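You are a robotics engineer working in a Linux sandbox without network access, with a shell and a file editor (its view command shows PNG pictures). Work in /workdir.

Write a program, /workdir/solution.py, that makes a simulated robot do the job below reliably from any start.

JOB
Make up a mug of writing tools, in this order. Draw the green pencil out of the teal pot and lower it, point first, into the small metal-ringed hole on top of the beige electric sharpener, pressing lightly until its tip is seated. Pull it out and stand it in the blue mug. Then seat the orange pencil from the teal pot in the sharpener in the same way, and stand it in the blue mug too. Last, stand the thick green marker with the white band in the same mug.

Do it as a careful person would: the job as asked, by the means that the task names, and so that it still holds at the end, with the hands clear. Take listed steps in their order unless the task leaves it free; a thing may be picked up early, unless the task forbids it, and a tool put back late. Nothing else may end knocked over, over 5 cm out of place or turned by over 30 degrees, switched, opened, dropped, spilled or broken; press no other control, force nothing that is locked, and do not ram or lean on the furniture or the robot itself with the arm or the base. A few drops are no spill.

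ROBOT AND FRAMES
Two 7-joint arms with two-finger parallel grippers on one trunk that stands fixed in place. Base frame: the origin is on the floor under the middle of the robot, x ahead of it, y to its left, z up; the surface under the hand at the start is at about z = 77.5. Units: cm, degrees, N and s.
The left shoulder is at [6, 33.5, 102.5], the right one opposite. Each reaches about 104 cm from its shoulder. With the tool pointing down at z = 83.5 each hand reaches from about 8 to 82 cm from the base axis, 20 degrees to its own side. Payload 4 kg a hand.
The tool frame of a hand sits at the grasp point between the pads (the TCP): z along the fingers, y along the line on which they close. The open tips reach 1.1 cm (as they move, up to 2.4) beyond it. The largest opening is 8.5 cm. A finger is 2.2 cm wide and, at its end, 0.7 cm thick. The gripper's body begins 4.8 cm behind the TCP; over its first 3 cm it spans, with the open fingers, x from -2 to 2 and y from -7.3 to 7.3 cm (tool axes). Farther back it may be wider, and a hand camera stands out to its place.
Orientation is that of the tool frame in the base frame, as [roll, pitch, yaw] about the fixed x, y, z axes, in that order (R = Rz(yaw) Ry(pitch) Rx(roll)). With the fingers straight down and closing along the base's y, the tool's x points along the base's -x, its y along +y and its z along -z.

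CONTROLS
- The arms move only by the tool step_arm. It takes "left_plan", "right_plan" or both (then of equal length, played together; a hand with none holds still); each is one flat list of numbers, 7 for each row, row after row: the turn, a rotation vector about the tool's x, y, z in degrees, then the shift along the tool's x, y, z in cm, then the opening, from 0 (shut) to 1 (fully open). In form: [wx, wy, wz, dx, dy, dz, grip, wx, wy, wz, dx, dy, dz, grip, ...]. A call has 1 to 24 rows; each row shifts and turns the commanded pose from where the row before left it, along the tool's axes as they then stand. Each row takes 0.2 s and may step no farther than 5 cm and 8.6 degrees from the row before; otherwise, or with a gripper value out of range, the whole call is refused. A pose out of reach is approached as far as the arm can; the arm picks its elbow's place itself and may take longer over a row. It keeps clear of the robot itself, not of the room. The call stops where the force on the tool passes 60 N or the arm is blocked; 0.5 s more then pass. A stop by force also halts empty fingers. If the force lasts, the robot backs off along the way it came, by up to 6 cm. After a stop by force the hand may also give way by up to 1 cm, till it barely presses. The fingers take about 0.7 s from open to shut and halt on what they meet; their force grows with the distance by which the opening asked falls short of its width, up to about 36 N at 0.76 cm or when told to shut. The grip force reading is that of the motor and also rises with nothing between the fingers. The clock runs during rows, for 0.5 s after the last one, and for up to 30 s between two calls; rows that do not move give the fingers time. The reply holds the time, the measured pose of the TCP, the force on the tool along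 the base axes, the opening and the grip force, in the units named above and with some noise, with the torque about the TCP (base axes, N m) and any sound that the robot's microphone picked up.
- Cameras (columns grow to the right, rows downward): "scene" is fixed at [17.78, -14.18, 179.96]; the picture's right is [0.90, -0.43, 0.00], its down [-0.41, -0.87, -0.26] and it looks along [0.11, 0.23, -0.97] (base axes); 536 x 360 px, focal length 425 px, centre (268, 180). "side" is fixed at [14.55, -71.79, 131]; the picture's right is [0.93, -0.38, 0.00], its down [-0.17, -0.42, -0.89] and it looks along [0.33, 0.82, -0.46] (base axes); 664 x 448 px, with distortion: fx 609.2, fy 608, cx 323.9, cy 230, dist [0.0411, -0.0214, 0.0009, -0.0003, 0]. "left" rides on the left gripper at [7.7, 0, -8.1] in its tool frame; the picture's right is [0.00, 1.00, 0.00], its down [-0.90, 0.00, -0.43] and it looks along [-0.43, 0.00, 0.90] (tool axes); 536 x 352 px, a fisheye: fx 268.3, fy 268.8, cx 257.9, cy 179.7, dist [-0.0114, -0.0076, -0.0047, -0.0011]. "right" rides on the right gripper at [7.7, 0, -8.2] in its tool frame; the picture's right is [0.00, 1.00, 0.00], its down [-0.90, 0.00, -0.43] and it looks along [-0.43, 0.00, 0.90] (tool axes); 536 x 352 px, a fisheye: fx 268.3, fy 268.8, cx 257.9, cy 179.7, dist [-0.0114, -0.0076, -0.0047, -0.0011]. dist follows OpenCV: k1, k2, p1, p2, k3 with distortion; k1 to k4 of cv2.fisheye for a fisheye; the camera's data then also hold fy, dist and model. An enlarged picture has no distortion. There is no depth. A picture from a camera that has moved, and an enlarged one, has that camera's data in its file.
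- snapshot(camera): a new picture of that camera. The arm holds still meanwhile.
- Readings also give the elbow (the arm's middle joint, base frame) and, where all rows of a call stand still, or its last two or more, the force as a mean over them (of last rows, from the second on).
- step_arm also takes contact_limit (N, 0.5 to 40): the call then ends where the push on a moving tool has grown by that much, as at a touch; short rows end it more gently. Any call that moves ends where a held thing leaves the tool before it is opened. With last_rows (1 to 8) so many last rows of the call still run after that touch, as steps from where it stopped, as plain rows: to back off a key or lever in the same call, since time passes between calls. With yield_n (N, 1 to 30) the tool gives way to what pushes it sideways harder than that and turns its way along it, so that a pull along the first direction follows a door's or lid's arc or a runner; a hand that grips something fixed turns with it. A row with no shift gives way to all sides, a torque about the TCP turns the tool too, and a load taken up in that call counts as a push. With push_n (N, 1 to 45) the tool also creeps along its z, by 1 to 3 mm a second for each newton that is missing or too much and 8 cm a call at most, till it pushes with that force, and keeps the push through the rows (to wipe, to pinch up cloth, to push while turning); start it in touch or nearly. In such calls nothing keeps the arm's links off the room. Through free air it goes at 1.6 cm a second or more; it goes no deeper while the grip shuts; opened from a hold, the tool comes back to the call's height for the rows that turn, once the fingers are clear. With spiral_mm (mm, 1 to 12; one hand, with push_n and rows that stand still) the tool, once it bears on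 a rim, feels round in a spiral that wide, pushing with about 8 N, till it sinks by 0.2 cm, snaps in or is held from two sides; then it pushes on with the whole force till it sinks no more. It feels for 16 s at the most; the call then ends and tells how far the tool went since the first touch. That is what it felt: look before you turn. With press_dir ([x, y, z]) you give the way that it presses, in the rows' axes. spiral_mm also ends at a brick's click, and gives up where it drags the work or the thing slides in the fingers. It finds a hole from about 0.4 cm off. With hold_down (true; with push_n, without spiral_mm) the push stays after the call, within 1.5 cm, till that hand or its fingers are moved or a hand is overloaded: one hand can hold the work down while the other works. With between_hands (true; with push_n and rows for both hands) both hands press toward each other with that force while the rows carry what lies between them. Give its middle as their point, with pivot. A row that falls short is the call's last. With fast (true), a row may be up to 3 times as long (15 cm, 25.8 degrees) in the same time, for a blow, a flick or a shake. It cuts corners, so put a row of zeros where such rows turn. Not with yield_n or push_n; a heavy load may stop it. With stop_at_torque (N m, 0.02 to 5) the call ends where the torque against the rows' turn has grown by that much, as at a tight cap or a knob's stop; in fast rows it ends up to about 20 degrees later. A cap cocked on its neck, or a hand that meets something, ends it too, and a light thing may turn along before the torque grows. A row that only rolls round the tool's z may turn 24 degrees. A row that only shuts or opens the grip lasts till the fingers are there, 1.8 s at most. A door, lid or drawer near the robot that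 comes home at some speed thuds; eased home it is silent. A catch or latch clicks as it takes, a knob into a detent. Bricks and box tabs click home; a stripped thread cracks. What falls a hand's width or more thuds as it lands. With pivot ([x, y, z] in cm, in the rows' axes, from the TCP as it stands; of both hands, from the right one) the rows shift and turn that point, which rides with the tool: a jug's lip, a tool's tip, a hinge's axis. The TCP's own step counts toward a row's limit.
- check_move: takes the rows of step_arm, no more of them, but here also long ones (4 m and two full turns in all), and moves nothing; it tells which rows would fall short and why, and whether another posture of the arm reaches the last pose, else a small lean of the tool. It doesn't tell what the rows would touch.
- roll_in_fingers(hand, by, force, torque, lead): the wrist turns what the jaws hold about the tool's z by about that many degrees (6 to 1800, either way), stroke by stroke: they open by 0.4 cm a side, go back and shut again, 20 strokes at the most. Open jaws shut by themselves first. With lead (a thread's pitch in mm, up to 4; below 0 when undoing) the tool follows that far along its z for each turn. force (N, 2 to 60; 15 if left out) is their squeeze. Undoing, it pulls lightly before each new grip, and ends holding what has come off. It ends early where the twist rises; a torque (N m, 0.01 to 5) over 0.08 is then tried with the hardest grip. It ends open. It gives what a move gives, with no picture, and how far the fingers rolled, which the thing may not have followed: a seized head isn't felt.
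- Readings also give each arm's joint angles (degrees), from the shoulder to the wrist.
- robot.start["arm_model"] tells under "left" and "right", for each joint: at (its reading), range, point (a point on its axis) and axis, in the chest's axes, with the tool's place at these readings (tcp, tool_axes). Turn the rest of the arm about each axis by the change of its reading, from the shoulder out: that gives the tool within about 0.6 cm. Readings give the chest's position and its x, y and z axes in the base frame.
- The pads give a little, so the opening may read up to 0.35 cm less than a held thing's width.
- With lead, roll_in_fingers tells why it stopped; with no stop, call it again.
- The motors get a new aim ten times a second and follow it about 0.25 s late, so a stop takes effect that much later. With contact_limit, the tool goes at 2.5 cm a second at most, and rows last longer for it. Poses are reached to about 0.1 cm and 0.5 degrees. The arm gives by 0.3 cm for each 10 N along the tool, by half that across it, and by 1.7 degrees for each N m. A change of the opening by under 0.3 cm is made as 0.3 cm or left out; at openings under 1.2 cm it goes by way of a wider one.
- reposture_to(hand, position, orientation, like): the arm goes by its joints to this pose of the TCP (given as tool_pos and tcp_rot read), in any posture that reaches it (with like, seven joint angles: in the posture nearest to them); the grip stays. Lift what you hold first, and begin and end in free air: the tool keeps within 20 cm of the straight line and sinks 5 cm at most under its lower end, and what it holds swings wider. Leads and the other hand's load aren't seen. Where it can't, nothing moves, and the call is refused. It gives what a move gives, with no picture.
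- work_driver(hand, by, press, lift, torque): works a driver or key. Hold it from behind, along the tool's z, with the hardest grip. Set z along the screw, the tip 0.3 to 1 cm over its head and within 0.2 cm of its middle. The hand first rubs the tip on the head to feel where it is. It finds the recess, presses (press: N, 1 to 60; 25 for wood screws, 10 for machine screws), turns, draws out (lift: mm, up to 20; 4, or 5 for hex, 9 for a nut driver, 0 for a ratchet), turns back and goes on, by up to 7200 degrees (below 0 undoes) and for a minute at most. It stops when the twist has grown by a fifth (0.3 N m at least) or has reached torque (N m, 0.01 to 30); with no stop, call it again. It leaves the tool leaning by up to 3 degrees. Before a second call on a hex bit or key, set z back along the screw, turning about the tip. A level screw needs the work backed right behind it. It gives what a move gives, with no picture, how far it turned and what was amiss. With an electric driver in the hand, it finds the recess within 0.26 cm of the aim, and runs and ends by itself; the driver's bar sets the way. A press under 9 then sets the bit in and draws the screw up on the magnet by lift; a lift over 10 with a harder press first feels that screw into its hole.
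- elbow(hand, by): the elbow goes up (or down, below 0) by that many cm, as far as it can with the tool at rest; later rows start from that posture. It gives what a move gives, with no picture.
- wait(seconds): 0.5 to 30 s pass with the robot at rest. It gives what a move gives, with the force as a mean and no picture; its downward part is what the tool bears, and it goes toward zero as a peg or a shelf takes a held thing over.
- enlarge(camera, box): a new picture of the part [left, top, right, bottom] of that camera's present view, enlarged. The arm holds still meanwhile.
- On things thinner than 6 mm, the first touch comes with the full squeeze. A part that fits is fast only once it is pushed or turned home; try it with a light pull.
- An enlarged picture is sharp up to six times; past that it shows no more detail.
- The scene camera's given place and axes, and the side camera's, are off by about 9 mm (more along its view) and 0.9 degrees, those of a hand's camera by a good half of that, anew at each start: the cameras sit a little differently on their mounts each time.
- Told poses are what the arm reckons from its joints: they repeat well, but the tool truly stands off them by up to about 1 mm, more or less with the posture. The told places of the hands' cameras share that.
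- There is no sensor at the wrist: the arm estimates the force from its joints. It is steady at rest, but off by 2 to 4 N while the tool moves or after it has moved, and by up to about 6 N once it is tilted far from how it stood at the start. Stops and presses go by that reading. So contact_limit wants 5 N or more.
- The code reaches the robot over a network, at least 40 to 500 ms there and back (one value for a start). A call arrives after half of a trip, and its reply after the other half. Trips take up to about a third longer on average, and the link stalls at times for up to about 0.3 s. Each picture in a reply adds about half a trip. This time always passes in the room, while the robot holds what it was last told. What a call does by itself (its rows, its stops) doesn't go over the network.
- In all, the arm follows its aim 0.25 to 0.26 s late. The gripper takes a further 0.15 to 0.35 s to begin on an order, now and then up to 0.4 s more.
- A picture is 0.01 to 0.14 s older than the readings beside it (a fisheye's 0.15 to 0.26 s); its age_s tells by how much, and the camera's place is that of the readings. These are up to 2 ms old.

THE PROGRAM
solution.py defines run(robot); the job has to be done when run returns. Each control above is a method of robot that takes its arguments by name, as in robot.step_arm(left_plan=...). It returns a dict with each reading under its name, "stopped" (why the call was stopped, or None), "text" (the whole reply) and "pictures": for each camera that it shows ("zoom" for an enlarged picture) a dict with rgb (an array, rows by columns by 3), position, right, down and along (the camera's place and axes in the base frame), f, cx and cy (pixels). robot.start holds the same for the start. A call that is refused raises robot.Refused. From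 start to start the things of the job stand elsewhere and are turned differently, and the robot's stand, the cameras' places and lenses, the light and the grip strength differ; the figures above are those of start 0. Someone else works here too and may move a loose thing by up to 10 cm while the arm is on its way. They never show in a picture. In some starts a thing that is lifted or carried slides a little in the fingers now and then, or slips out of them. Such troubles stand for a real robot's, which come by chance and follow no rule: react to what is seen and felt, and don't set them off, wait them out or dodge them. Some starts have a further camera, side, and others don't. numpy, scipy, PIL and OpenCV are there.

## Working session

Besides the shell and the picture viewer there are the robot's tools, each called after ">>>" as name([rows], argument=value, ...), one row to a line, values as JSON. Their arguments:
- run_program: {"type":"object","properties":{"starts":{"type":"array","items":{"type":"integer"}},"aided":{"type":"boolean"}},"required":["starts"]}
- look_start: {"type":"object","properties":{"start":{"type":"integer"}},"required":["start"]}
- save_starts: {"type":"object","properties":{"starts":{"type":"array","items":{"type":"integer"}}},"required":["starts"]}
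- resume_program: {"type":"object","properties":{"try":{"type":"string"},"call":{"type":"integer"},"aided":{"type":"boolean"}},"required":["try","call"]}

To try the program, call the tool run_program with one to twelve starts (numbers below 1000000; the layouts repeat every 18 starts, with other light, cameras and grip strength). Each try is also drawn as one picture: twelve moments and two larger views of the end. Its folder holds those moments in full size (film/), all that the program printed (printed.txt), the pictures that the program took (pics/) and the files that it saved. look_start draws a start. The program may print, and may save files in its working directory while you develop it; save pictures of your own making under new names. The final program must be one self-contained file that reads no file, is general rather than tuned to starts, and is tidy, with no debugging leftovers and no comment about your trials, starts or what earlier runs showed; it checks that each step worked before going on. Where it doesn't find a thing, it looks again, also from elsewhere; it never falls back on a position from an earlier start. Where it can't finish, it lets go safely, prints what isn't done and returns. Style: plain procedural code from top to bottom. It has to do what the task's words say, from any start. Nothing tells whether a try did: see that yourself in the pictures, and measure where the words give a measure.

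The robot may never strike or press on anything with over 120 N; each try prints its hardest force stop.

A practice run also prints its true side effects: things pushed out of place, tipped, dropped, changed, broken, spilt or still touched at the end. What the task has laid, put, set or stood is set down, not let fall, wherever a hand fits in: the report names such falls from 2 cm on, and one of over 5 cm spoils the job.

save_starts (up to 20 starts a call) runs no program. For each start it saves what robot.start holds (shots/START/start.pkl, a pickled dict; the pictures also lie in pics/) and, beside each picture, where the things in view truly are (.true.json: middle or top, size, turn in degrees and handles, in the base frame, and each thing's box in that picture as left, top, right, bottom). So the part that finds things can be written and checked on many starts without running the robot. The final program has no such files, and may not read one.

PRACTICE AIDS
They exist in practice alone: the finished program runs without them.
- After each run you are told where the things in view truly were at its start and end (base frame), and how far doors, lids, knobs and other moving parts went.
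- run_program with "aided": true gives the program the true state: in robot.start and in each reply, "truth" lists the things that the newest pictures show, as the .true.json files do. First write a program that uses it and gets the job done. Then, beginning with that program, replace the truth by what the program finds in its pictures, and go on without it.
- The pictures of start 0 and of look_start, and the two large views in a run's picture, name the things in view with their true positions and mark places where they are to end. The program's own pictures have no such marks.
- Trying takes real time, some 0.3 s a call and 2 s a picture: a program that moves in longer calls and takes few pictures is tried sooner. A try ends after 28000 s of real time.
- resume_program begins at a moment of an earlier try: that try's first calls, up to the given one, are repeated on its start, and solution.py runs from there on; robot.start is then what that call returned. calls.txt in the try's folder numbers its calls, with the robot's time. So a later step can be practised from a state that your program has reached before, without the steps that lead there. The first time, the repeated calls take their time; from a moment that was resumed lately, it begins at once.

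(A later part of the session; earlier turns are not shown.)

>>> run_program(starts=[53014,53015,53016,53017,53018,53019,53020,53021,53022])

```text
start 53014: the program ran to its end; ended at 484 s after 345 calls; force stops 0; side effects: none; picture: runs/038_start53014/film.png
truly, at the start (base frame, cm): pencil middle [38.7, -7.0, 86.7], turned -36.0 degrees; pencil sharpener hole top [70.0, -3.0, 82.5], turned -90.0 degrees; mug blue top [36.9, 7.7, 78.2], turned -167.0 degrees; pencil middle [38.7, -3.0, 86.7], turned 36.0 degrees; marker middle [34.0, -15.5, 78.2], turned 180.0 degrees; pencil middle [35.0, -1.8, 86.7], turned 108.0 degrees; mug middle [35.2, 7.3, 82.2], turned -167.0 degrees; pencil middle [32.6, -5.0, 86.7], turned 180.0 degrees; pencil middle [35.0, -8.2, 86.7], turned -108.0 degrees; index card middle [50.5, 6.5, 77.5], turned -90.0 degrees; teal pencil pot middle [36.0, -5.0, 82.5], turned 180.0 degrees; store receipt middle [50.5, 20.5, 77.5], turned -88.0 degrees; seal embosser lever middle [69.1, 12.0, 83.8], turned to -0.0 degrees (shut 0.0, open 11.0); time card middle [50.5, -22.5, 77.5], turned -87.0 degrees; gift certificate middle [50.5, -8.0, 77.5], turned -92.0 degrees; pencil middle [46.8, -43.0, 77.8], turned 2.0 degrees
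truly, at the end (base frame, cm): pencil middle [36.2, 10.7, 86.9], turned 61.0 degrees; pencil sharpener hole top [70.0, -3.0, 82.5], turned -90.0 degrees; mug blue top [36.9, 7.7, 78.2], turned -167.0 degrees; pencil middle [33.8, 7.6, 86.9], turned 43.0 degrees; marker middle [39.2, 8.0, 84.7], turned 97.0 degrees; pencil middle [46.8, -43.0, 77.8], turned 2.0 degrees; pencil middle [50.2, -43.0, 77.8], turned 178.0 degrees; pen middle [53.2, -43.0, 77.9], turned 0.0 degrees; parcel middle [32.0, -58.0, 81.0], turned -95.0 degrees; out tray middle [34.0, 74.0, 79.0], turned 0.0 degrees; thick envelope middle [53.0, 69.0, 77.8], turned -94.0 degrees; adding machine zero key middle [63.4, -40.5, 80.2], slid to -0.0 (shut 0.0, open 0.3); adding machine clear key middle [63.4, -37.4, 80.2], slid to -0.0 (shut 0.0, open 0.3); adding machine three key middle [66.4, -43.6, 80.9], slid to -0.0 (shut 0.0, open 0.3); adding machine total key middle [66.4, -46.7, 80.9], slid to -0.0 (shut 0.0, open 0.3); adding machine two key middle [66.4, -40.5, 80.9], slid to -0.0 (shut 0.0, open 0.3)
truly, parts that move: seal embosser lever turns from 0 (shut) to 11 (open) degrees: -0 at the start, -0 to -0 on the way, -0 at the end; adding machine clear key slides from 0 (shut) to 3 (open) mm: -0 at the start, -0 to -0 on the way, -0 at the end; adding machine zero key slides from 0 (shut) to 3 (open) mm: -0 at the start, -0 to -0 on the way, -0 at the end; adding machine one key slides from 0 (shut) to 3 (open) mm: -0 at the start, -0 to -0 on the way, -0 at the end; adding machine two key slides from 0 (shut) to 3 (open) mm: -0 at the start, -0 to -0 on the way, -0 at the end; adding machine three key slides from 0 (shut) to 3 (open) mm: -0 at the start, -0 to -0 on the way, -0 at the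 end; adding machine total key slides from 0 (shut) to 3 (open) mm: -0 at the start, -0 to -0 on the way, -0 at the end; adding machine five key slides from 0 (shut) to 3 (open) mm: -0 at the start, -0 to -0 on the way, -0 at the end
Both pencils were seated in the sharpener, and all three things stand in the mug.

start 53015: the program ran to its end; ended at 403 s after 313 calls; force stops 0; side effects: none; picture: runs/038_start53015/film.png
truly, at the start (base frame, cm): pencil middle [38.7, -2.0, 86.7], turned -36.0 degrees; mug blue top [30.6, 11.7, 78.2], turned 78.0 degrees; pencil middle [38.7, 2.0, 86.7], turned 36.0 degrees; marker middle [34.0, -10.5, 78.2], turned 180.0 degrees; pencil middle [35.0, -3.2, 86.7], turned -108.0 degrees; pencil middle [35.0, 3.2, 86.7], turned 108.0 degrees; pencil middle [32.6, 0.0, 86.7], turned 180.0 degrees; mug middle [31.0, 13.4, 82.2], turned 78.0 degrees; time card middle [50.5, -17.5, 77.5], turned -87.0 degrees; teal pencil pot middle [36.0, 0.0, 82.5], turned 180.0 degrees; index card middle [50.5, 11.5, 77.5], turned -90.0 degrees; store receipt middle [50.5, 25.5, 77.5], turned -88.0 degrees; gift certificate middle [50.5, -3.0, 77.5], turned -92.0 degrees; seal embosser lever middle [69.1, 17.0, 83.8], turned to -0.0 degrees (shut 0.0, open 11.0); pencil middle [46.8, -38.0, 77.8], turned 2.0 degrees; pencil middle [50.2, -38.0, 77.8], turned 178.0 degrees
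truly, at the end (base frame, cm): pencil middle [27.8, 10.4, 86.8], turned 118.0 degrees; mug blue top [30.6, 11.7, 78.2], turned 78.0 degrees; pencil middle [29.5, 14.6, 86.9], turned 81.0 degrees; marker middle [32.9, 11.3, 84.7], turned 139.0 degrees; parcel middle [32.0, -53.0, 81.0], turned -95.0 degrees; pencil middle [46.8, -38.0, 77.8], turned 2.0 degrees; pencil middle [50.2, -38.0, 77.8], turned 178.0 degrees; pen middle [53.2, -38.0, 77.9], turned 0.0 degrees; thick envelope middle [53.0, 74.0, 77.8], turned -94.0 degrees; out tray middle [34.0, 79.0, 79.0], turned 0.0 degrees; adding machine total key middle [66.4, -41.7, 80.9], slid to -0.0 (shut 0.0, open 0.3); adding machine zero key middle [63.4, -35.5, 80.2], slid to -0.0 (shut 0.0, open 0.3); fuel receipt middle [51.0, 54.0, 77.5], turned -86.0 degrees; adding machine three key middle [66.4, -38.6, 80.9], slid to -0.0 (shut 0.0, open 0.3); adding machine two key middle [66.4, -35.5, 80.9], slid to -0.0 (shut 0.0, open 0.3); adding machine clear key middle [63.4, -32.4, 80.2], slid to -0.0 (shut 0.0, open 0.3)
truly, parts that move: seal embosser lever turns from 0 (shut) to 11 (open) degrees: -0 at the start, -0 to -0 on the way, -0 at the end; adding machine clear key slides from 0 (shut) to 3 (open) mm: -0 at the start, -0 to -0 on the way, -0 at the end; adding machine one key slides from 0 (shut) to 3 (open) mm: -0 at the start, -0 to -0 on the way, -0 at the end; adding machine zero key slides from 0 (shut) to 3 (open) mm: -0 at the start, -0 to -0 on the way, -0 at the end; adding machine four key slides from 0 (shut) to 3 (open) mm: -0 at the start, -0 to -0 on the way, -0 at the end; adding machine seven key slides from 0 (shut) to 3 (open) mm: -0 at the start, -0 to -0 on the way, -0 at the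 end; adding machine five key slides from 0 (shut) to 3 (open) mm: -0 at the start, -0 to -0 on the way, -0 at the end; adding machine two key slides from 0 (shut) to 3 (open) mm: -0 at the start, -0 to -0 on the way, -0 at the end
Both pencils were seated in the sharpener, and all three things stand in the mug.

start 53016: the program ran to its end; ended at 461 s after 326 calls; force stops 0; side effects: none; picture: runs/038_start53016/film.png
truly, at the start (base frame, cm): pencil middle [38.7, -7.0, 86.7], turned -36.0 degrees; mug blue top [37.2, 38.5, 78.2], turned -37.0 degrees; pencil middle [38.7, -3.0, 86.7], turned 36.0 degrees; marker middle [34.0, -15.5, 78.2], turned 180.0 degrees; pencil middle [35.0, -8.2, 86.7], turned -108.0 degrees; pencil middle [32.6, -5.0, 86.7], turned 180.0 degrees; pencil middle [35.0, -1.8, 86.7], turned 108.0 degrees; teal pencil pot middle [36.0, -5.0, 82.5], turned 180.0 degrees; time card middle [50.5, -22.5, 77.5], turned -87.0 degrees; store receipt middle [50.5, 20.5, 77.5], turned -88.0 degrees; mug middle [38.6, 37.4, 82.2], turned -37.0 degrees; index card middle [50.5, 6.5, 77.5], turned -90.0 degrees; gift certificate middle [50.5, -8.0, 77.5], turned -92.0 degrees; expense card middle [50.5, 35.0, 77.5], turned -93.0 degrees; seal embosser lever middle [69.1, 12.0, 83.8], turned to -0.0 degrees (shut 0.0, open 11.0); hole punch lever middle [68.4, 27.0, 83.3], turned to -0.0 degrees (shut 0.0, open 11.0)
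truly, at the end (base frame, cm): pencil middle [34.2, 39.4, 86.9], turned -1.0 degrees; mug blue top [37.2, 38.5, 78.2], turned -37.0 degrees; pencil middle [35.7, 35.8, 86.9], turned 55.0 degrees; marker middle [39.4, 38.1, 84.7], turned 77.0 degrees; pencil middle [46.8, -43.0, 77.8], turned 2.0 degrees; pencil middle [50.2, -43.0, 77.8], turned 178.0 degrees; pen middle [53.2, -43.0, 77.9], turned 0.0 degrees; parcel middle [32.0, -58.0, 81.0], turned -95.0 degrees; out tray middle [34.0, 74.0, 79.0], turned 0.0 degrees; thick envelope middle [53.0, 69.0, 77.8], turned -94.0 degrees; adding machine zero key middle [63.4, -40.5, 80.2], slid to -0.0 (shut 0.0, open 0.3); adding machine clear key middle [63.4, -37.4, 80.2], slid to -0.0 (shut 0.0, open 0.3); adding machine three key middle [66.4, -43.6, 80.9], slid to -0.0 (shut 0.0, open 0.3); adding machine total key middle [66.4, -46.7, 80.9], slid to -0.0 (shut 0.0, open 0.3); adding machine two key middle [66.4, -40.5, 80.9], slid to -0.0 (shut 0.0, open 0.3); adding machine one key middle [66.4, -37.4, 80.9], slid to -0.0 (shut 0.0, open 0.3)
truly, parts that move: seal embosser lever turns from 0 (shut) to 11 (open) degrees: -0 at the start, -0 to -0 on the way, -0 at the end; hole punch lever turns from 0 (shut) to 11 (open) degrees: -0 at the start, -0 to -0 on the way, -0 at the end; adding machine clear key slides from 0 (shut) to 3 (open) mm: -0 at the start, -0 to -0 on the way, -0 at the end; adding machine one key slides from 0 (shut) to 3 (open) mm: -0 at the start, -0 to -0 on the way, -0 at the end; adding machine zero key slides from 0 (shut) to 3 (open) mm: -0 at the start, -0 to -0 on the way, -0 at the end; adding machine four key slides from 0 (shut) to 3 (open) mm: -0 at the start, -0 to -0 on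 the way, -0 at the end; adding machine seven key slides from 0 (shut) to 3 (open) mm: -0 at the start, -0 to -0 on the way, -0 at the end; stapler lever turns from 0 (shut) to 11 (open) degrees: -0 at the start, -0 to -0 on the way, -0 at the end
Both pencils were seated in the sharpener, and all three things stand in the mug.

start 53017: the program ran to its end; ended at 456 s after 314 calls; force stops 0; side effects: none; picture: runs/038_start53017/film.png
truly, at the start (base frame, cm): pencil middle [38.7, -12.0, 86.7], turned -36.0 degrees; pencil sharpener hole top [70.0, -8.0, 82.5], turned -90.0 degrees; mug blue top [31.1, 19.5, 78.2], turned -132.0 degrees; pencil middle [38.7, -8.0, 86.7], turned 36.0 degrees; marker middle [34.0, -20.5, 78.2], turned 180.0 degrees; pencil middle [35.0, -6.8, 86.7], turned 108.0 degrees; pencil middle [34.9, -13.2, 86.7], turned -108.0 degrees; time card middle [50.5, -27.5, 77.5], turned -87.0 degrees; pencil middle [32.6, -10.0, 86.7], turned 180.0 degrees; index card middle [50.5, 1.5, 77.5], turned -90.0 degrees; store receipt middle [50.5, 15.5, 77.5], turned -88.0 degrees; mug middle [29.9, 18.2, 82.2], turned -132.0 degrees; teal pencil pot middle [36.0, -10.0, 82.5], turned 180.0 degrees; seal embosser lever middle [69.1, 7.0, 83.8], turned to -0.0 degrees (shut 0.0, open 11.0); gift certificate middle [50.5, -13.0, 77.5], turned -92.0 degrees; adding machine clear key middle [63.4, -42.4, 80.2], slid to -0.0 (shut 0.0, open 0.3)
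truly, at the end (base frame, cm): pencil middle [28.0, 19.8, 86.9], turned 59.0 degrees; pencil sharpener hole top [70.0, -8.0, 82.5], turned -90.0 degrees; mug blue top [31.1, 19.5, 78.2], turned -132.0 degrees; pencil middle [29.3, 16.9, 86.9], turned 28.0 degrees; marker middle [33.3, 20.3, 84.7], turned 97.0 degrees; pencil middle [46.8, -48.0, 77.8], turned 2.0 degrees; pencil middle [50.2, -48.0, 77.8], turned 178.0 degrees; out tray middle [34.0, 69.0, 79.0], turned 0.0 degrees; pen middle [53.2, -48.0, 77.9], turned 0.0 degrees; thick envelope middle [53.0, 64.0, 77.8], turned -94.0 degrees; adding machine zero key middle [63.4, -45.5, 80.2], slid to -0.0 (shut 0.0, open 0.3); adding machine clear key middle [63.4, -42.4, 80.2], slid to -0.0 (shut 0.0, open 0.3); adding machine two key middle [66.4, -45.5, 80.9], slid to -0.0 (shut 0.0, open 0.3); adding machine one key middle [66.4, -42.4, 80.9], slid to -0.0 (shut 0.0, open 0.3); adding machine three key middle [66.4, -48.6, 80.9], slid to -0.0 (shut 0.0, open 0.3); parcel middle [32.0, -63.0, 81.0], turned -95.0 degrees
truly, parts that move: seal embosser lever turns from 0 (shut) to 11 (open) degrees: -0 at the start, -0 to -0 on the way, -0 at the end; adding machine clear key slides from 0 (shut) to 3 (open) mm: -0 at the start, -0 to -0 on the way, -0 at the end; adding machine one key slides from 0 (shut) to 3 (open) mm: -0 at the start, -0 to -0 on the way, -0 at the end; adding machine zero key slides from 0 (shut) to 3 (open) mm: -0 at the start, -0 to -0 on the way, -0 at the end; adding machine seven key slides from 0 (shut) to 3 (open) mm: -0 at the start, -0 to -0 on the way, -0 at the end; adding machine four key slides from 0 (shut) to 3 (open) mm: -0 at the start, -0 to -0 on the way, -0 at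 the end; hole punch lever turns from 0 (shut) to 11 (open) degrees: -0 at the start, -0 to -0 on the way, -0 at the end; adding machine two key slides from 0 (shut) to 3 (open) mm: -0 at the start, -0 to -0 on the way, -0 at the end
Both pencils were seated in the sharpener, and all three things stand in the mug.

start 53018: the program ran to its end; ended at 433 s after 318 calls; force stops 0; side effects: none; picture: runs/038_start53018/film.png
truly, at the start (base frame, cm): pencil middle [38.7, -7.0, 86.7], turned -36.0 degrees; mug blue top [30.8, 26.5, 78.2], turned 154.0 degrees; pencil middle [38.7, -3.0, 86.7], turned 36.0 degrees; marker middle [34.0, -15.5, 78.2], turned 180.0 degrees; pencil middle [35.0, -8.2, 86.7], turned -108.0 degrees; pencil middle [32.6, -5.0, 86.7], turned 180.0 degrees; pencil middle [35.0, -1.8, 86.7], turned 108.0 degrees; teal pencil pot middle [36.0, -5.0, 82.5], turned 180.0 degrees; time card middle [50.5, -22.5, 77.5], turned -87.0 degrees; gift certificate middle [50.5, -8.0, 77.5], turned -92.0 degrees; mug middle [29.2, 27.3, 82.2], turned 154.0 degrees; store receipt middle [50.5, 20.5, 77.5], turned -88.0 degrees; index card middle [50.5, 6.5, 77.5], turned -90.0 degrees; seal embosser lever middle [69.1, 12.0, 83.8], turned to -0.0 degrees (shut 0.0, open 11.0); hole punch lever middle [68.4, 27.0, 83.3], turned to -0.0 degrees (shut 0.0, open 11.0); expense card middle [50.5, 35.0, 77.5], turned -93.0 degrees
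truly, at the end (base frame, cm): pencil middle [27.6, 26.6, 86.9], turned 63.0 degrees; mug blue top [30.8, 26.5, 78.2], turned 154.0 degrees; pencil middle [30.0, 23.4, 86.9], turned 44.0 degrees; marker middle [33.1, 26.8, 84.7], turned 102.0 degrees; pencil middle [46.8, -43.0, 77.8], turned 2.0 degrees; pencil middle [50.2, -43.0, 77.8], turned 178.0 degrees; pen middle [53.2, -43.0, 77.9], turned 0.0 degrees; parcel middle [32.0, -58.0, 81.0], turned -95.0 degrees; out tray middle [34.0, 74.0, 79.0], turned 0.0 degrees; thick envelope middle [53.0, 69.0, 77.8], turned -94.0 degrees; adding machine zero key middle [63.4, -40.5, 80.2], slid to -0.0 (shut 0.0, open 0.3); adding machine clear key middle [63.4, -37.4, 80.2], slid to -0.0 (shut 0.0, open 0.3); adding machine three key middle [66.4, -43.6, 80.9], slid to -0.0 (shut 0.0, open 0.3); adding machine total key middle [66.4, -46.7, 80.9], slid to -0.0 (shut 0.0, open 0.3); adding machine two key middle [66.4, -40.5, 80.9], slid to -0.0 (shut 0.0, open 0.3); adding machine one key middle [66.4, -37.4, 80.9], slid to -0.0 (shut 0.0, open 0.3)
truly, parts that move: seal embosser lever turns from 0 (shut) to 11 (open) degrees: -0 at the start, -0 to -0 on the way, -0 at the end; hole punch lever turns from 0 (shut) to 11 (open) degrees: -0 at the start, -0 to -0 on the way, -0 at the end; adding machine clear key slides from 0 (shut) to 3 (open) mm: -0 at the start, -0 to -0 on the way, -0 at the end; adding machine one key slides from 0 (shut) to 3 (open) mm: -0 at the start, -0 to -0 on the way, -0 at the end; adding machine four key slides from 0 (shut) to 3 (open) mm: -0 at the start, -0 to -0 on the way, -0 at the end; adding machine seven key slides from 0 (shut) to 3 (open) mm: -0 at the start, -0 to -0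 on the way, -0 at the end; adding machine zero key slides from 0 (shut) to 3 (open) mm: -0 at the start, -0 to -0 on the way, -0 at the end; adding machine three key slides from 0 (shut) to 3 (open) mm: -0 at the start, -0 to -0 on the way, -0 at the end
Both pencils were seated in the sharpener, and all three things stand in the mug.

start 53019: the program ran to its end; ended at 437 s after 344 calls; force stops 0; side effects: none; picture: runs/038_start53019/film.png
truly, at the start (base frame, cm): pencil middle [38.7, -7.0, 86.7], turned -36.0 degrees; pencil sharpener hole top [70.0, -3.0, 82.5], turned -90.0 degrees; mug blue top [23.9, 6.0, 78.2], turned -13.0 degrees; pencil middle [38.7, -3.0, 86.7], turned 36.0 degrees; marker middle [34.0, -15.5, 78.2], turned 180.0 degrees; time card middle [50.5, -22.5, 77.5], turned -87.0 degrees; pencil middle [35.0, -8.2, 86.7], turned -108.0 degrees; pencil middle [35.0, -1.8, 86.7], turned 108.0 degrees; pencil middle [32.6, -5.0, 86.7], turned 180.0 degrees; store receipt middle [50.5, 20.5, 77.5], turned -88.0 degrees; gift certificate middle [50.5, -8.0, 77.5], turned -92.0 degrees; index card middle [50.5, 6.5, 77.5], turned -90.0 degrees; adding machine clear key middle [63.4, -37.4, 80.2], slid to -0.0 (shut 0.0, open 0.3); teal pencil pot middle [36.0, -5.0, 82.5], turned 180.0 degrees; adding machine one key middle [66.4, -37.4, 80.9], slid to -0.0 (shut 0.0, open 0.3); mug middle [25.6, 5.6, 82.2], turned -13.0 degrees
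truly, at the end (base frame, cm): pencil middle [22.0, 3.6, 86.9], turned 54.0 degrees; pencil sharpener hole top [70.0, -3.0, 82.5], turned -90.0 degrees; mug blue top [23.9, 6.0, 78.2], turned -13.0 degrees; pencil middle [25.2, 3.1, 86.9], turned 108.0 degrees; marker middle [23.5, 8.3, 84.7], turned 122.0 degrees; pencil middle [46.8, -43.0, 77.8], turned 2.0 degrees; pencil middle [50.2, -43.0, 77.8], turned 178.0 degrees; pen middle [53.2, -43.0, 77.9], turned 0.0 degrees; parcel middle [32.0, -58.0, 81.0], turned -95.0 degrees; out tray middle [34.0, 74.0, 79.0], turned 0.0 degrees; thick envelope middle [53.0, 69.0, 77.8], turned -94.0 degrees; adding machine zero key middle [63.4, -40.5, 80.2], slid to -0.0 (shut 0.0, open 0.3); adding machine clear key middle [63.4, -37.4, 80.2], slid to -0.0 (shut 0.0, open 0.3); adding machine three key middle [66.4, -43.6, 80.9], slid to -0.0 (shut 0.0, open 0.3); adding machine total key middle [66.4, -46.7, 80.9], slid to -0.0 (shut 0.0, open 0.3); adding machine two key middle [66.4, -40.5, 80.9], slid to -0.0 (shut 0.0, open 0.3)
truly, parts that move: adding machine clear key slides from 0 (shut) to 3 (open) mm: -0 at the start, -0 to -0 on the way, -0 at the end; adding machine one key slides from 0 (shut) to 3 (open) mm: -0 at the start, -0 to -0 on the way, -0 at the end; adding machine zero key slides from 0 (shut) to 3 (open) mm: -0 at the start, -0 to -0 on the way, -0 at the end; seal embosser lever turns from 0 (shut) to 11 (open) degrees: -0 at the start, -0 to -0 on the way, -0 at the end; adding machine four key slides from 0 (shut) to 3 (open) mm: -0 at the start, -0 to -0 on the way, -0 at the end; adding machine seven key slides from 0 (shut) to 3 (open) mm: -0 at the start, -0 to -0 on the way, -0 at the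 end; hole punch lever turns from 0 (shut) to 11 (open) degrees: -0 at the start, -0 to -0 on the way, -0 at the end; adding machine three key slides from 0 (shut) to 3 (open) mm: -0 at the start, -0 to -0 on the way, -0 at the end
green pencil: the green pencil seemed to have slid and was measured again
Both pencils were seated in the sharpener, and all three things stand in the mug.

start 53020: the program ran to its end; ended at 505 s after 387 calls; force stops 0; side effects: none; picture: runs/038_start53020/film.png
truly, at the start (base frame, cm): pencil middle [38.7, -7.0, 86.7], turned -36.0 degrees; pencil sharpener hole top [70.0, -3.0, 82.5], turned -90.0 degrees; mug blue top [31.8, 38.8, 78.2], turned 54.0 degrees; pencil middle [38.7, -3.0, 86.7], turned 36.0 degrees; marker middle [34.0, -15.5, 78.2], turned 180.0 degrees; pencil middle [35.0, -8.2, 86.7], turned -108.0 degrees; pencil middle [32.6, -5.0, 86.7], turned 180.0 degrees; pencil middle [35.0, -1.8, 86.7], turned 108.0 degrees; teal pencil pot middle [36.0, -5.0, 82.5], turned 180.0 degrees; time card middle [50.5, -22.5, 77.5], turned -87.0 degrees; gift certificate middle [50.5, -8.0, 77.5], turned -92.0 degrees; store receipt middle [50.5, 20.5, 77.5], turned -88.0 degrees; mug middle [32.9, 40.2, 82.2], turned 54.0 degrees; index card middle [50.5, 6.5, 77.5], turned -90.0 degrees; expense card middle [50.5, 35.0, 77.5], turned -93.0 degrees; hole punch lever middle [68.4, 27.0, 83.3], turned to -0.0 degrees (shut 0.0, open 11.0)
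truly, at the end (base frame, cm): pencil middle [28.7, 38.6, 86.9], turned 16.0 degrees; pencil sharpener hole top [69.9, -3.0, 82.5], turned -90.0 degrees; mug blue top [31.8, 38.8, 78.2], turned 54.0 degrees; pencil middle [31.2, 35.7, 86.9], turned 71.0 degrees; marker middle [34.2, 38.7, 84.7], turned 90.0 degrees; pencil middle [46.8, -43.0, 77.8], turned 2.0 degrees; pencil middle [50.2, -43.0, 77.8], turned 178.0 degrees; pen middle [53.2, -43.0, 77.9], turned 0.0 degrees; parcel middle [32.0, -58.0, 81.0], turned -95.0 degrees; out tray middle [34.0, 74.0, 79.0], turned 0.0 degrees; thick envelope middle [53.0, 69.0, 77.8], turned -94.0 degrees; adding machine zero key middle [63.4, -40.5, 80.2], slid to -0.0 (shut 0.0, open 0.3); adding machine clear key middle [63.4, -37.4, 80.2], slid to -0.0 (shut 0.0, open 0.3); adding machine three key middle [66.4, -43.6, 80.9], slid to -0.0 (shut 0.0, open 0.3); adding machine total key middle [66.4, -46.7, 80.9], slid to -0.0 (shut 0.0, open 0.3); adding machine two key middle [66.4, -40.5, 80.9], slid to -0.0 (shut 0.0, open 0.3)
truly, parts that move: hole punch lever turns from 0 (shut) to 11 (open) degrees: -0 at the start, -0 to -0 on the way, -0 at the end; adding machine clear key slides from 0 (shut) to 3 (open) mm: -0 at the start, -0 to -0 on the way, -0 at the end; seal embosser lever turns from 0 (shut) to 11 (open) degrees: -0 at the start, -0 to -0 on the way, -0 at the end; adding machine four key slides from 0 (shut) to 3 (open) mm: -0 at the start, -0 to -0 on the way, -0 at the end; adding machine one key slides from 0 (shut) to 3 (open) mm: -0 at the start, -0 to -0 on the way, -0 at the end; adding machine seven key slides from 0 (shut) to 3 (open) mm: -0 at the start, -0 to -0 on the way, -0 at the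 end; stapler lever turns from 0 (shut) to 11 (open) degrees: -0 at the start, -0 to -0 on the way, -0 at the end; adding machine zero key slides from 0 (shut) to 3 (open) mm: -0 at the start, -0 to -0 on the way, -0 at the end
Both pencils were seated in the sharpener, and all three things stand in the mug.

start 53021: the program ran to its end; ended at 501 s after 328 calls; force stops 0; side effects: none; picture: runs/038_start53021/film.png
truly, at the start (base frame, cm): pencil middle [43.7, -7.0, 86.7], turned -36.0 degrees; pencil sharpener hole top [75.0, -3.0, 82.5], turned -90.0 degrees; mug blue top [34.6, 19.7, 78.2], turned -1.0 degrees; pencil middle [43.7, -3.0, 86.7], turned 36.0 degrees; marker middle [39.0, -15.5, 78.2], turned 180.0 degrees; pencil middle [40.0, -8.2, 86.7], turned -108.0 degrees; time card middle [55.5, -22.5, 77.5], turned -87.0 degrees; pencil middle [40.0, -1.8, 86.7], turned 108.0 degrees; pencil middle [37.6, -5.0, 86.7], turned 180.0 degrees; mug middle [36.4, 19.7, 82.2], turned -1.0 degrees; teal pencil pot middle [41.0, -5.0, 82.5], turned 180.0 degrees; gift certificate middle [55.5, -8.0, 77.5], turned -92.0 degrees; store receipt middle [55.5, 20.5, 77.5], turned -88.0 degrees; pencil middle [51.8, -43.0, 77.8], turned 2.0 degrees; index card middle [55.5, 6.5, 77.5], turned -90.0 degrees; pencil middle [55.2, -43.0, 77.8], turned 178.0 degrees
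truly, at the end (base frame, cm): pencil middle [31.5, 19.8, 86.9], turned 53.0 degrees; pencil sharpener hole top [75.0, -3.0, 82.5], turned -90.0 degrees; mug blue top [34.6, 19.7, 78.2], turned -1.0 degrees; pencil middle [33.5, 16.8, 86.9], turned 62.0 degrees; marker middle [36.8, 20.5, 84.7], turned 110.0 degrees; parcel middle [37.0, -58.0, 81.0], turned -95.0 degrees; pencil middle [51.8, -43.0, 77.8], turned 2.0 degrees; out tray middle [39.0, 74.0, 79.0], turned 0.0 degrees; pencil middle [55.2, -43.0, 77.8], turned 178.0 degrees; pen middle [58.2, -43.0, 77.9], turned 0.0 degrees; thick envelope middle [58.0, 69.0, 77.8], turned -94.0 degrees; adding machine zero key middle [68.4, -40.5, 80.2], slid to -0.0 (shut 0.0, open 0.3)
truly, parts that move: adding machine clear key slides from 0 (shut) to 3 (open) mm: -0 at the start, -0 to -0 on the way, -0 at the end; adding machine one key slides from 0 (shut) to 3 (open) mm: -0 at the start, -0 to -0 on the way, -0 at the end; adding machine zero key slides from 0 (shut) to 3 (open) mm: -0 at the start, -0 to -0 on the way, -0 at the end; seal embosser lever turns from 0 (shut) to 11 (open) degrees: -0 at the start, -0 to -0 on the way, -0 at the end; adding machine four key slides from 0 (shut) to 3 (open) mm: -0 at the start, -0 to -0 on the way, -0 at the end; adding machine seven key slides from 0 (shut) to 3 (open) mm: -0 at the start, -0 to -0 on the way, -0 at the end; hole punch lever turns from 0 (shut) to 11 (open) degrees: -0 at the start, -0 to -0 on the way, -0 at the end
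Both pencils were seated in the sharpener, and all three things stand in the mug.

start 53022: the program ran to its end; ended at 416 s after 321 calls; force stops 0; side effects: none; picture: runs/038_start53022/film.png
truly, at the start (base frame, cm): pencil middle [38.7, -7.0, 86.7], turned -36.0 degrees; pencil sharpener hole top [70.0, -3.0, 82.5], turned -90.0 degrees; mug blue top [26.2, 23.0, 78.2], turned -99.0 degrees; pencil middle [38.7, -3.0, 86.7], turned 36.0 degrees; marker middle [34.0, -15.5, 78.2], turned 180.0 degrees; store receipt middle [50.5, 20.5, 77.5], turned -88.0 degrees; hole punch lever middle [68.4, 27.0, 83.3], turned to -0.0 degrees (shut 0.0, open 11.0); seal embosser lever middle [69.1, 12.0, 83.8], turned to -0.0 degrees (shut 0.0, open 11.0); pencil middle [35.0, -8.2, 86.7], turned -108.0 degrees; index card middle [50.5, 6.5, 77.5], turned -90.0 degrees; expense card middle [50.5, 35.0, 77.5], turned -93.0 degrees; pencil middle [32.6, -5.0, 86.7], turned 180.0 degrees; pencil middle [35.0, -1.8, 86.7], turned 108.0 degrees; hole punch middle [68.3, 27.0, 81.2], turned -90.0 degrees; mug middle [25.9, 21.2, 82.2], turned -99.0 degrees; seal embosser middle [68.3, 12.0, 82.5], turned -90.0 degrees
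truly, at the end (base frame, cm): pencil middle [23.1, 22.9, 86.9], turned 65.0 degrees; pencil sharpener hole top [70.0, -3.0, 82.5], turned -90.0 degrees; mug blue top [26.2, 23.0, 78.2], turned -99.0 degrees; pencil middle [25.5, 19.9, 86.9], turned 46.0 degrees; marker middle [28.3, 23.9, 84.7], turned 117.0 degrees; pencil middle [46.8, -43.0, 77.8], turned 2.0 degrees; pencil middle [50.2, -43.0, 77.8], turned 178.0 degrees; pen middle [53.2, -43.0, 77.9], turned 0.0 degrees; parcel middle [32.0, -58.0, 81.0], turned -95.0 degrees; out tray middle [34.0, 74.0, 79.0], turned 0.0 degrees; thick envelope middle [53.0, 69.0, 77.8], turned -94.0 degrees; adding machine zero key middle [63.4, -40.5, 80.2], slid to -0.0 (shut 0.0, open 0.3); adding machine clear key middle [63.4, -37.4, 80.2], slid to -0.0 (shut 0.0, open 0.3); adding machine three key middle [66.4, -43.6, 80.9], slid to -0.0 (shut 0.0, open 0.3); adding machine total key middle [66.4, -46.7, 80.9], slid to -0.0 (shut 0.0, open 0.3); adding machine two key middle [66.4, -40.5, 80.9], slid to -0.0 (shut 0.0, open 0.3)
truly, parts that move: hole punch lever turns from 0 (shut) to 11 (open) degrees: -0 at the start, -0 to -0 on the way, -0 at the end; seal embosser lever turns from 0 (shut) to 11 (open) degrees: -0 at the start, -0 to -0 on the way, -0 at the end; adding machine clear key slides from 0 (shut) to 3 (open) mm: -0 at the start, -0 to -0 on the way, -0 at the end; adding machine four key slides from 0 (shut) to 3 (open) mm: -0 at the start, -0 to -0 on the way, -0 at the end; adding machine one key slides from 0 (shut) to 3 (open) mm: -0 at the start, -0 to -0 on the way, -0 at the end; adding machine seven key slides from 0 (shut) to 3 (open) mm: -0 at the start, -0 to -0 on the way, -0 at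 the end; adding machine zero key slides from 0 (shut) to 3 (open) mm: -0 at the start, -0 to -0 on the way, -0 at the end; adding machine three key slides from 0 (shut) to 3 (open) mm: -0 at the start, -0 to -0 on the way, -0 at the end
Both pencils were seated in the sharpener, and all three things stand in the mug.
```

```bash
cd /workdir && md5sum solution.py final_037.py && cat chk025.py && ls -d */ | head -80
```

```text
18cf46c2b36d0198b289f7c3fc061d70  solution.py
18cf46c2b36d0198b289f7c3fc061d70  final_037.py
import glob, json, numpy as np
from PIL import Image, ImageDraw
tiles=[]
for d in sorted(glob.glob('runs/025_start*')):
    f=sorted(glob.glob(d+'/pics/*_zoom.png'))[-2]
    im=Image.open(f).convert('RGB'); im.thumbnail((380,330))
    t=Image.new('RGB',(380,330)); t.paste(im,(0,0)); ImageDraw.Draw(t).text((4,4),d[-5:],fill=(255,255,0)); tiles.append(t)
sheet=Image.new('RGB',(380*4,330*3))
for i,t in enumerate(tiles): sheet.paste(t,(380*(i%4),330*(i//4)))
sheet.save('sheet025_mugs.png')
d='runs/025_start42007'
calls={int(l.split()[0]):l.split()[1:] for l in open(d+'/calls.txt')}
fs=[f for f in sorted(glob.glob(d+'/pics/*_zoom.png')) if 195<=int(f.split('/')[-1][:3])<=300]
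print([(f.split('/')[-1][:3],calls[int(f.split('/')[-1][:3])][0]) for f in fs])
tiles=[]
for f in fs:
    im=Image.open(f).convert('RGB'); im.thumbnail((250,300))
    n=int(f.split('/')[-1][:3])
    t=Image.new('RGB',(250,300)); t.paste(im,(0,0)); ImageDraw.Draw(t).text((4,4),f"{n} {calls[n][0]}s",fill=(255,0,0)); tiles.append(t)
rows=(len(tiles)+5)//6
sheet=Image.new('RGB',(250*6,300*rows))
for i,t in enumerate(tiles): sheet.paste(t,(250*(i%6),300*(i//6)))
sheet.save('sheet025_42007.png')
print(' '.join(f"{n}:{c[0]}:{c[2][:4]}" for n,c in calls.items() if 198<=n<=292))
pics/
runs/
shots/
src/
src_v1/
src_v2/
src_v3/
src_v4/
src_v5/
src_v6/
src_v7/
src_v8/
start0/
v/
```

```bash
cd /workdir && cat > chk038.py <<'EOF'
import glob
from PIL import Image, ImageDraw
tiles=[]
ds=sorted(glob.glob('runs/037_start*'))+sorted(glob.glob('runs/038_start*'))
for d in ds:
    f=sorted(glob.glob(d+'/pics/*_zoom.png'))[-2]
    im=Image.open(f).convert('RGB'); im.thumbnail((300,280))
    t=Image.new('RGB',(300,280)); t.paste(im,(0,0)); ImageDraw.Draw(t).text((4,4),d[-5:],fill=(255,255,0)); tiles.append(t)
sheet=Image.new('RGB',(300*6,280*3))
for i,t in enumerate(tiles): sheet.paste(t,(300*(i%6),280*(i//6)))
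sheet.save('sheet038_mugs.png')
for d in ds:
    calls=[l.split() for l in open(d+'/calls.txt')]
    s=''.join(c[2][0] if len(c)>2 else '?' for c in calls)
    print(d[-5:], len(calls), s.count('wewe'), repr(open(d+'/printed.txt').read()[:300]))
EOF
python3 chk038.py; head -5 runs/038_start53020/calls.txt; ls runs/038_start53020
```

```text
53005 340 0 'Both pencils were seated in the sharpener, and all three things stand in the mug.\n'
53006 421 0 'green pencil: stopped in row 9 (right hand): the held thing left the tool; the commanded pose is now the measured one\nBoth pencils were seated in the sharpener, and all three things stand in the mug.\n'
53007 315 0 'Both pencils were seated in the sharpener, and all three things stand in the mug.\n'
53008 327 0 'Both pencils were seated in the sharpener, and all three things stand in the mug.\n'
53009 516 0 'green pencil: stopped in row 11 (right hand): the held thing left the tool; the commanded pose is now the measured one\ngreen pencil: the green pencil left the fingers\nBoth pencils were seated in the sharpener, and all three things stand in the mug.\n'
53010 324 0 'Both pencils were seated in the sharpener, and all three things stand in the mug.\n'
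53011 312 0 'Both pencils were seated in the sharpener, and all three things stand in the mug.\n'
53012 321 0 'Both pencils were seated in the sharpener, and all three things stand in the mug.\n'
53013 345 0 'Both pencils were seated in the sharpener, and all three things stand in the mug.\n'
53014 345 0 'Both pencils were seated in the sharpener, and all three things stand in the mug.\n'
53015 313 0 'Both pencils were seated in the sharpener, and all three things stand in the mug.\n'
53016 326 0 'Both pencils were seated in the sharpener, and all three things stand in the mug.\n'
53017 314 0 'Both pencils were seated in the sharpener, and all three things stand in the mug.\n'
53018 318 0 'Both pencils were seated in the sharpener, and all three things stand in the mug.\n'
53019 344 0 'green pencil: the green pencil seemed to have slid and was measured again\nBoth pencils were seated in the sharpener, and all three things stand in the mug.\n'
53020 387 0 'Both pencils were seated in the sharpener, and all three things stand in the mug.\n'
53021 328 0 'Both pencils were seated in the sharpener, and all three things stand in the mug.\n'
53022 321 0 'Both pencils were seated in the sharpener, and all three things stand in the mug.\n'
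1 0.2 s check_move
2 0.4 s check_move
3 4.5 s step_arm
4 5.5 s elbow
5 5.7 s check_move
calls.txt
film
film.png
pics
printed.txt
solution.py
```

View /workdir/sheet038_mugs.png

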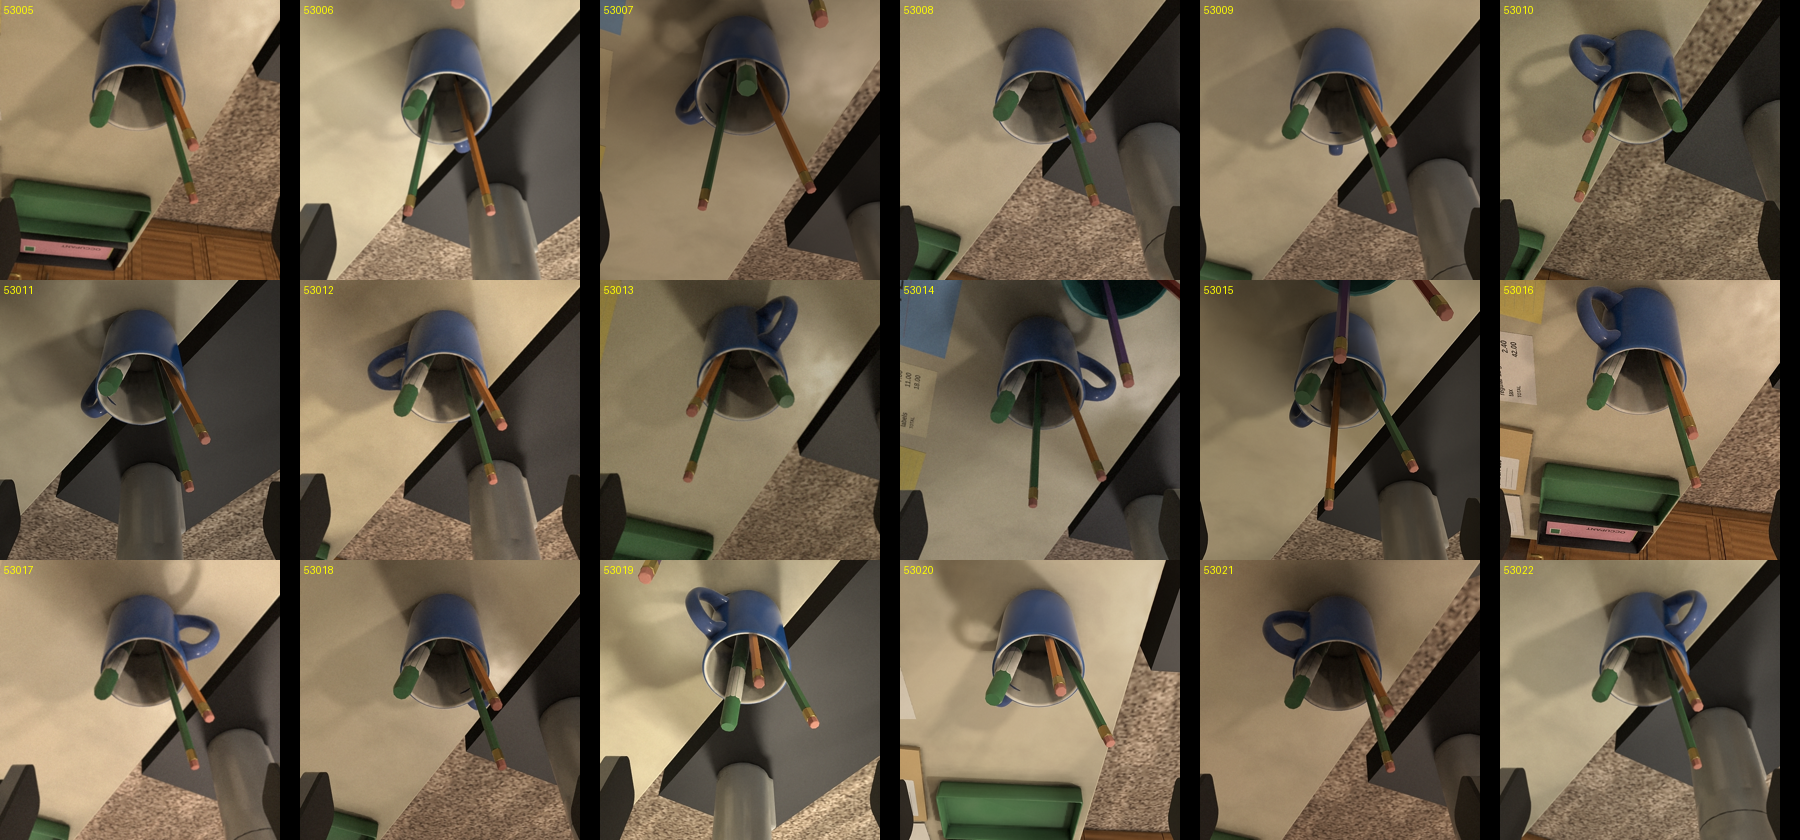

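```bash
cd /workdir && python3 - <<'EOF'
import glob
ds=sorted(glob.glob('runs/037_start*'))+sorted(glob.glob('runs/038_start*'))
for d in ds:
    calls=[l.split() for l in open(d+'/calls.txt')]
    s=''.join(c[3][0] for c in calls if len(c)>3)
    print(d[-5:], len(calls), s.count('wewe'), calls[-1][1])
    if d[-5:] in('53020','53021'): print('   ',s)
EOF
grep -n "def seat" -A75 solution.py | head -170; cmp solution.py runs/038_start53020/solution.py && echo same
```

```text
53005 340 9 420.9
53006 421 13 561.6
53007 315 8 464.7
53008 327 9 436.3
53009 516 9 746.0
53010 324 9 431.2
53011 312 8 433.8
53012 321 9 402.3
53013 345 8 454.2
53014 345 8 483.8
53015 313 8 403.2
53016 326 8 461.3
53017 314 8 455.6
53018 318 8 432.9
53019 344 9 436.6
53020 387 15 504.8
    ccsecsswecswecswecswecswecswecswecswecswecswecswecswecswecswecswecswecsweecswesecswessscscssweweswewesssswewesssswewessssssweweswewesssswewessweweswewesssswewesswswswswswswswwswewecscsweswessswesscsswecswecswecswecsweecswescswesssecscsweweswewesssswewesswswswswswswswswwswewecsecsweswessswesscssweecswecswecswecsweecsweecsweecswesecssswessswescssweswessswesscsswecswecswecswecswecswecsss
53021 328 9 500.9
    ccsecssweecswecsweecsweecsweecswecswecsweecswecswecswecsweecsweecswesecswesssecscsweweswewessssweweswewesswswswswswswwsweweccsecsweswessswesscsswecswecswecswecsweecswescswesssecscsweweswewessswewesswswswswswswswwsweweccscsweswessswesscsswecswecswecswecswecswecsweecswesecssswessswescssweswessswesscssweecsweecswecsweecswecswecss
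53022 321 9 416.3
1247:def seat_in_sharpener():
1248-    """Seats the held pencil and pulls it out. After each miss the aim moves on along a small spiral."""
1249-    azimuth = go_to_sharpener()
1250-    for misses in range(8):
1251-        line_up(azimuth, SPIRAL_STEP * np.sqrt(misses) * heading(SPIRAL_TURN * misses))
1252-        pressed = press_home()
1253-        lowest, before = tool_pose(), held["rod"]
1254-        move_to(shifted(lowest, (SHARPENER_TOP + 2.0 - held_rod()[0][2]) * UP), 0.8)
1255-        measure_at_ring()
1256-        depth = SHARPENER_TOP - max(in_room(rod, lowest)[0][2] for rod in (before, held["rod"]))
1257-        if pressed and depth > SEAT_DEPTH - 0.6:
1258-            return
1259-    raise Setback(f"the {held['thing']['name']} did not go home in the sharpener")
1260-
1261-
1262-# ---------------------------------------------------------------- standing things in a cup
1263-
1264-def standing_plans(thing, grip, cup, kept_free=None):
1265-    """Ways to stand a rod in a cup, best first, and the room that the best one needs.
1266-
1267-    A plan's poses are: high up, just over the rim, down on the floor, and drawn back.
1268-    """
1269-    centre, depth = world[cup["name"]], cup["rim"] - cup["floor"]
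1270-    off_centre = cup["bore"] - thing["radius"] - 0.3 - depth * np.tan(np.radians(LEAN_IN_CUP))
1271-    hand, load = hand_balls(2 * thing["radius"] + RELEASE_PLAY), rod_balls(thing, grip)
1272-    pencils, plans = standing_pencils(), []
1273-    for turn, side in itertools.product([*range(10, 141, 13), -25, -40, -55], range(-180, 180, 18)):
1274-        azimuth = arm_azimuth(centre) + turn
1275-        lean = azimuth + 180 + side
1276-        rod = (at_height(centre, cup["floor"]) + off_centre * heading(lean), leaning(lean, LEAN_IN_CUP))
1277-        down = holding_pose(grip, rod, azimuth)
1278-        over, away = shifted(down, (depth + 2.5) * UP), shifted(down, 7.0 * rod[1] - 3.0 * down[1][:, 2])
1279-        highs = [shifted(over, (world["travel_height"] - cup["rim"] - 2.0) * UP - back * heading(azimuth))
1280-                 for back in (0.0, 8.0)]
1281-        high = next((pose for pose in highs if within_arms_length(worker, [pose, over, down, away])), None)
1282-        if high is None:
1283-            continue
1284-        plan = [high, over, down, away]
1285-        path = [(a[0] + share * (b[0] - a[0]), down[1]) for a, b in zip(plan, plan[1:])
1286-                for share in np.linspace(0.2, 1, 5)]
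1287-        hands, loads = swept(hand, path), swept(load, path[:10])
1288-        gaps = [gap_to_pencils(hands, pencils), gap_to_furniture(hands) + 0.5, 2 * gap_to_pencils(loads, pencils) + 1]
1289-        if kept_free is not None:
1290-            gaps.append(gap_to_pencils(kept_free, [ends(thing, rod)]) + 0.5)
1291-        score = np.minimum(gaps, 2.5).sum() + 2 * min(*gaps, 2.5) - 0.004 * (abs(turn - 50) + abs(side))
1292-        plans.append((score - (turn < 0) - awkwardness(plan), plan, np.vstack([hands, loads])))
1293-    if not plans:
1294-        raise Setback(f"the {cup['name']} is out of reach")
1295-    plans.sort(key=lambda entry: -entry[0])
1296-    return [plan for _, plan, _ in plans], plans[0][2]
1297-
1298-
1299-def room_for_marker():
1300-    lying = (np.array([0.0, 0.0, DESK + MARKER["radius"]]), heading(0.0))
1301-    return standing_plans(MARKER, in_tool(lying, lying_grasp(lying)), MUG)[1]
1302-
1303-
1304-def cup_shift(cup):
1305-    """How far the cup is seen from where it was; None if it has gone from there."""
1306-    centre = world[cup["name"]]
1307-    found = find_cup(cup, look(worker, centre, 8.0), centre, 3.0)
1308-    if not found or apart(found[0], centre) > 1.5:
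1309-        return None
1310-    world[cup["name"]] = found[0]
1311-    return found[0] - centre
1312-
1313-
1314-def stand_in(cup):
1315-    """Lowers the held rod to the cup's floor, leaning against the rim, and lets go.
1316-
1317-    A way of coming at the cup that has failed twice gives way to the others.
1318-    """
1319-    park(watcher)
1320-    thing = held["thing"]
1321-    kept_free = room_for_marker() if cup is MUG and thing is not MARKER else None
1322-    plans, _ = standing_plans(thing, held["rod"], cup, kept_free)
same
```

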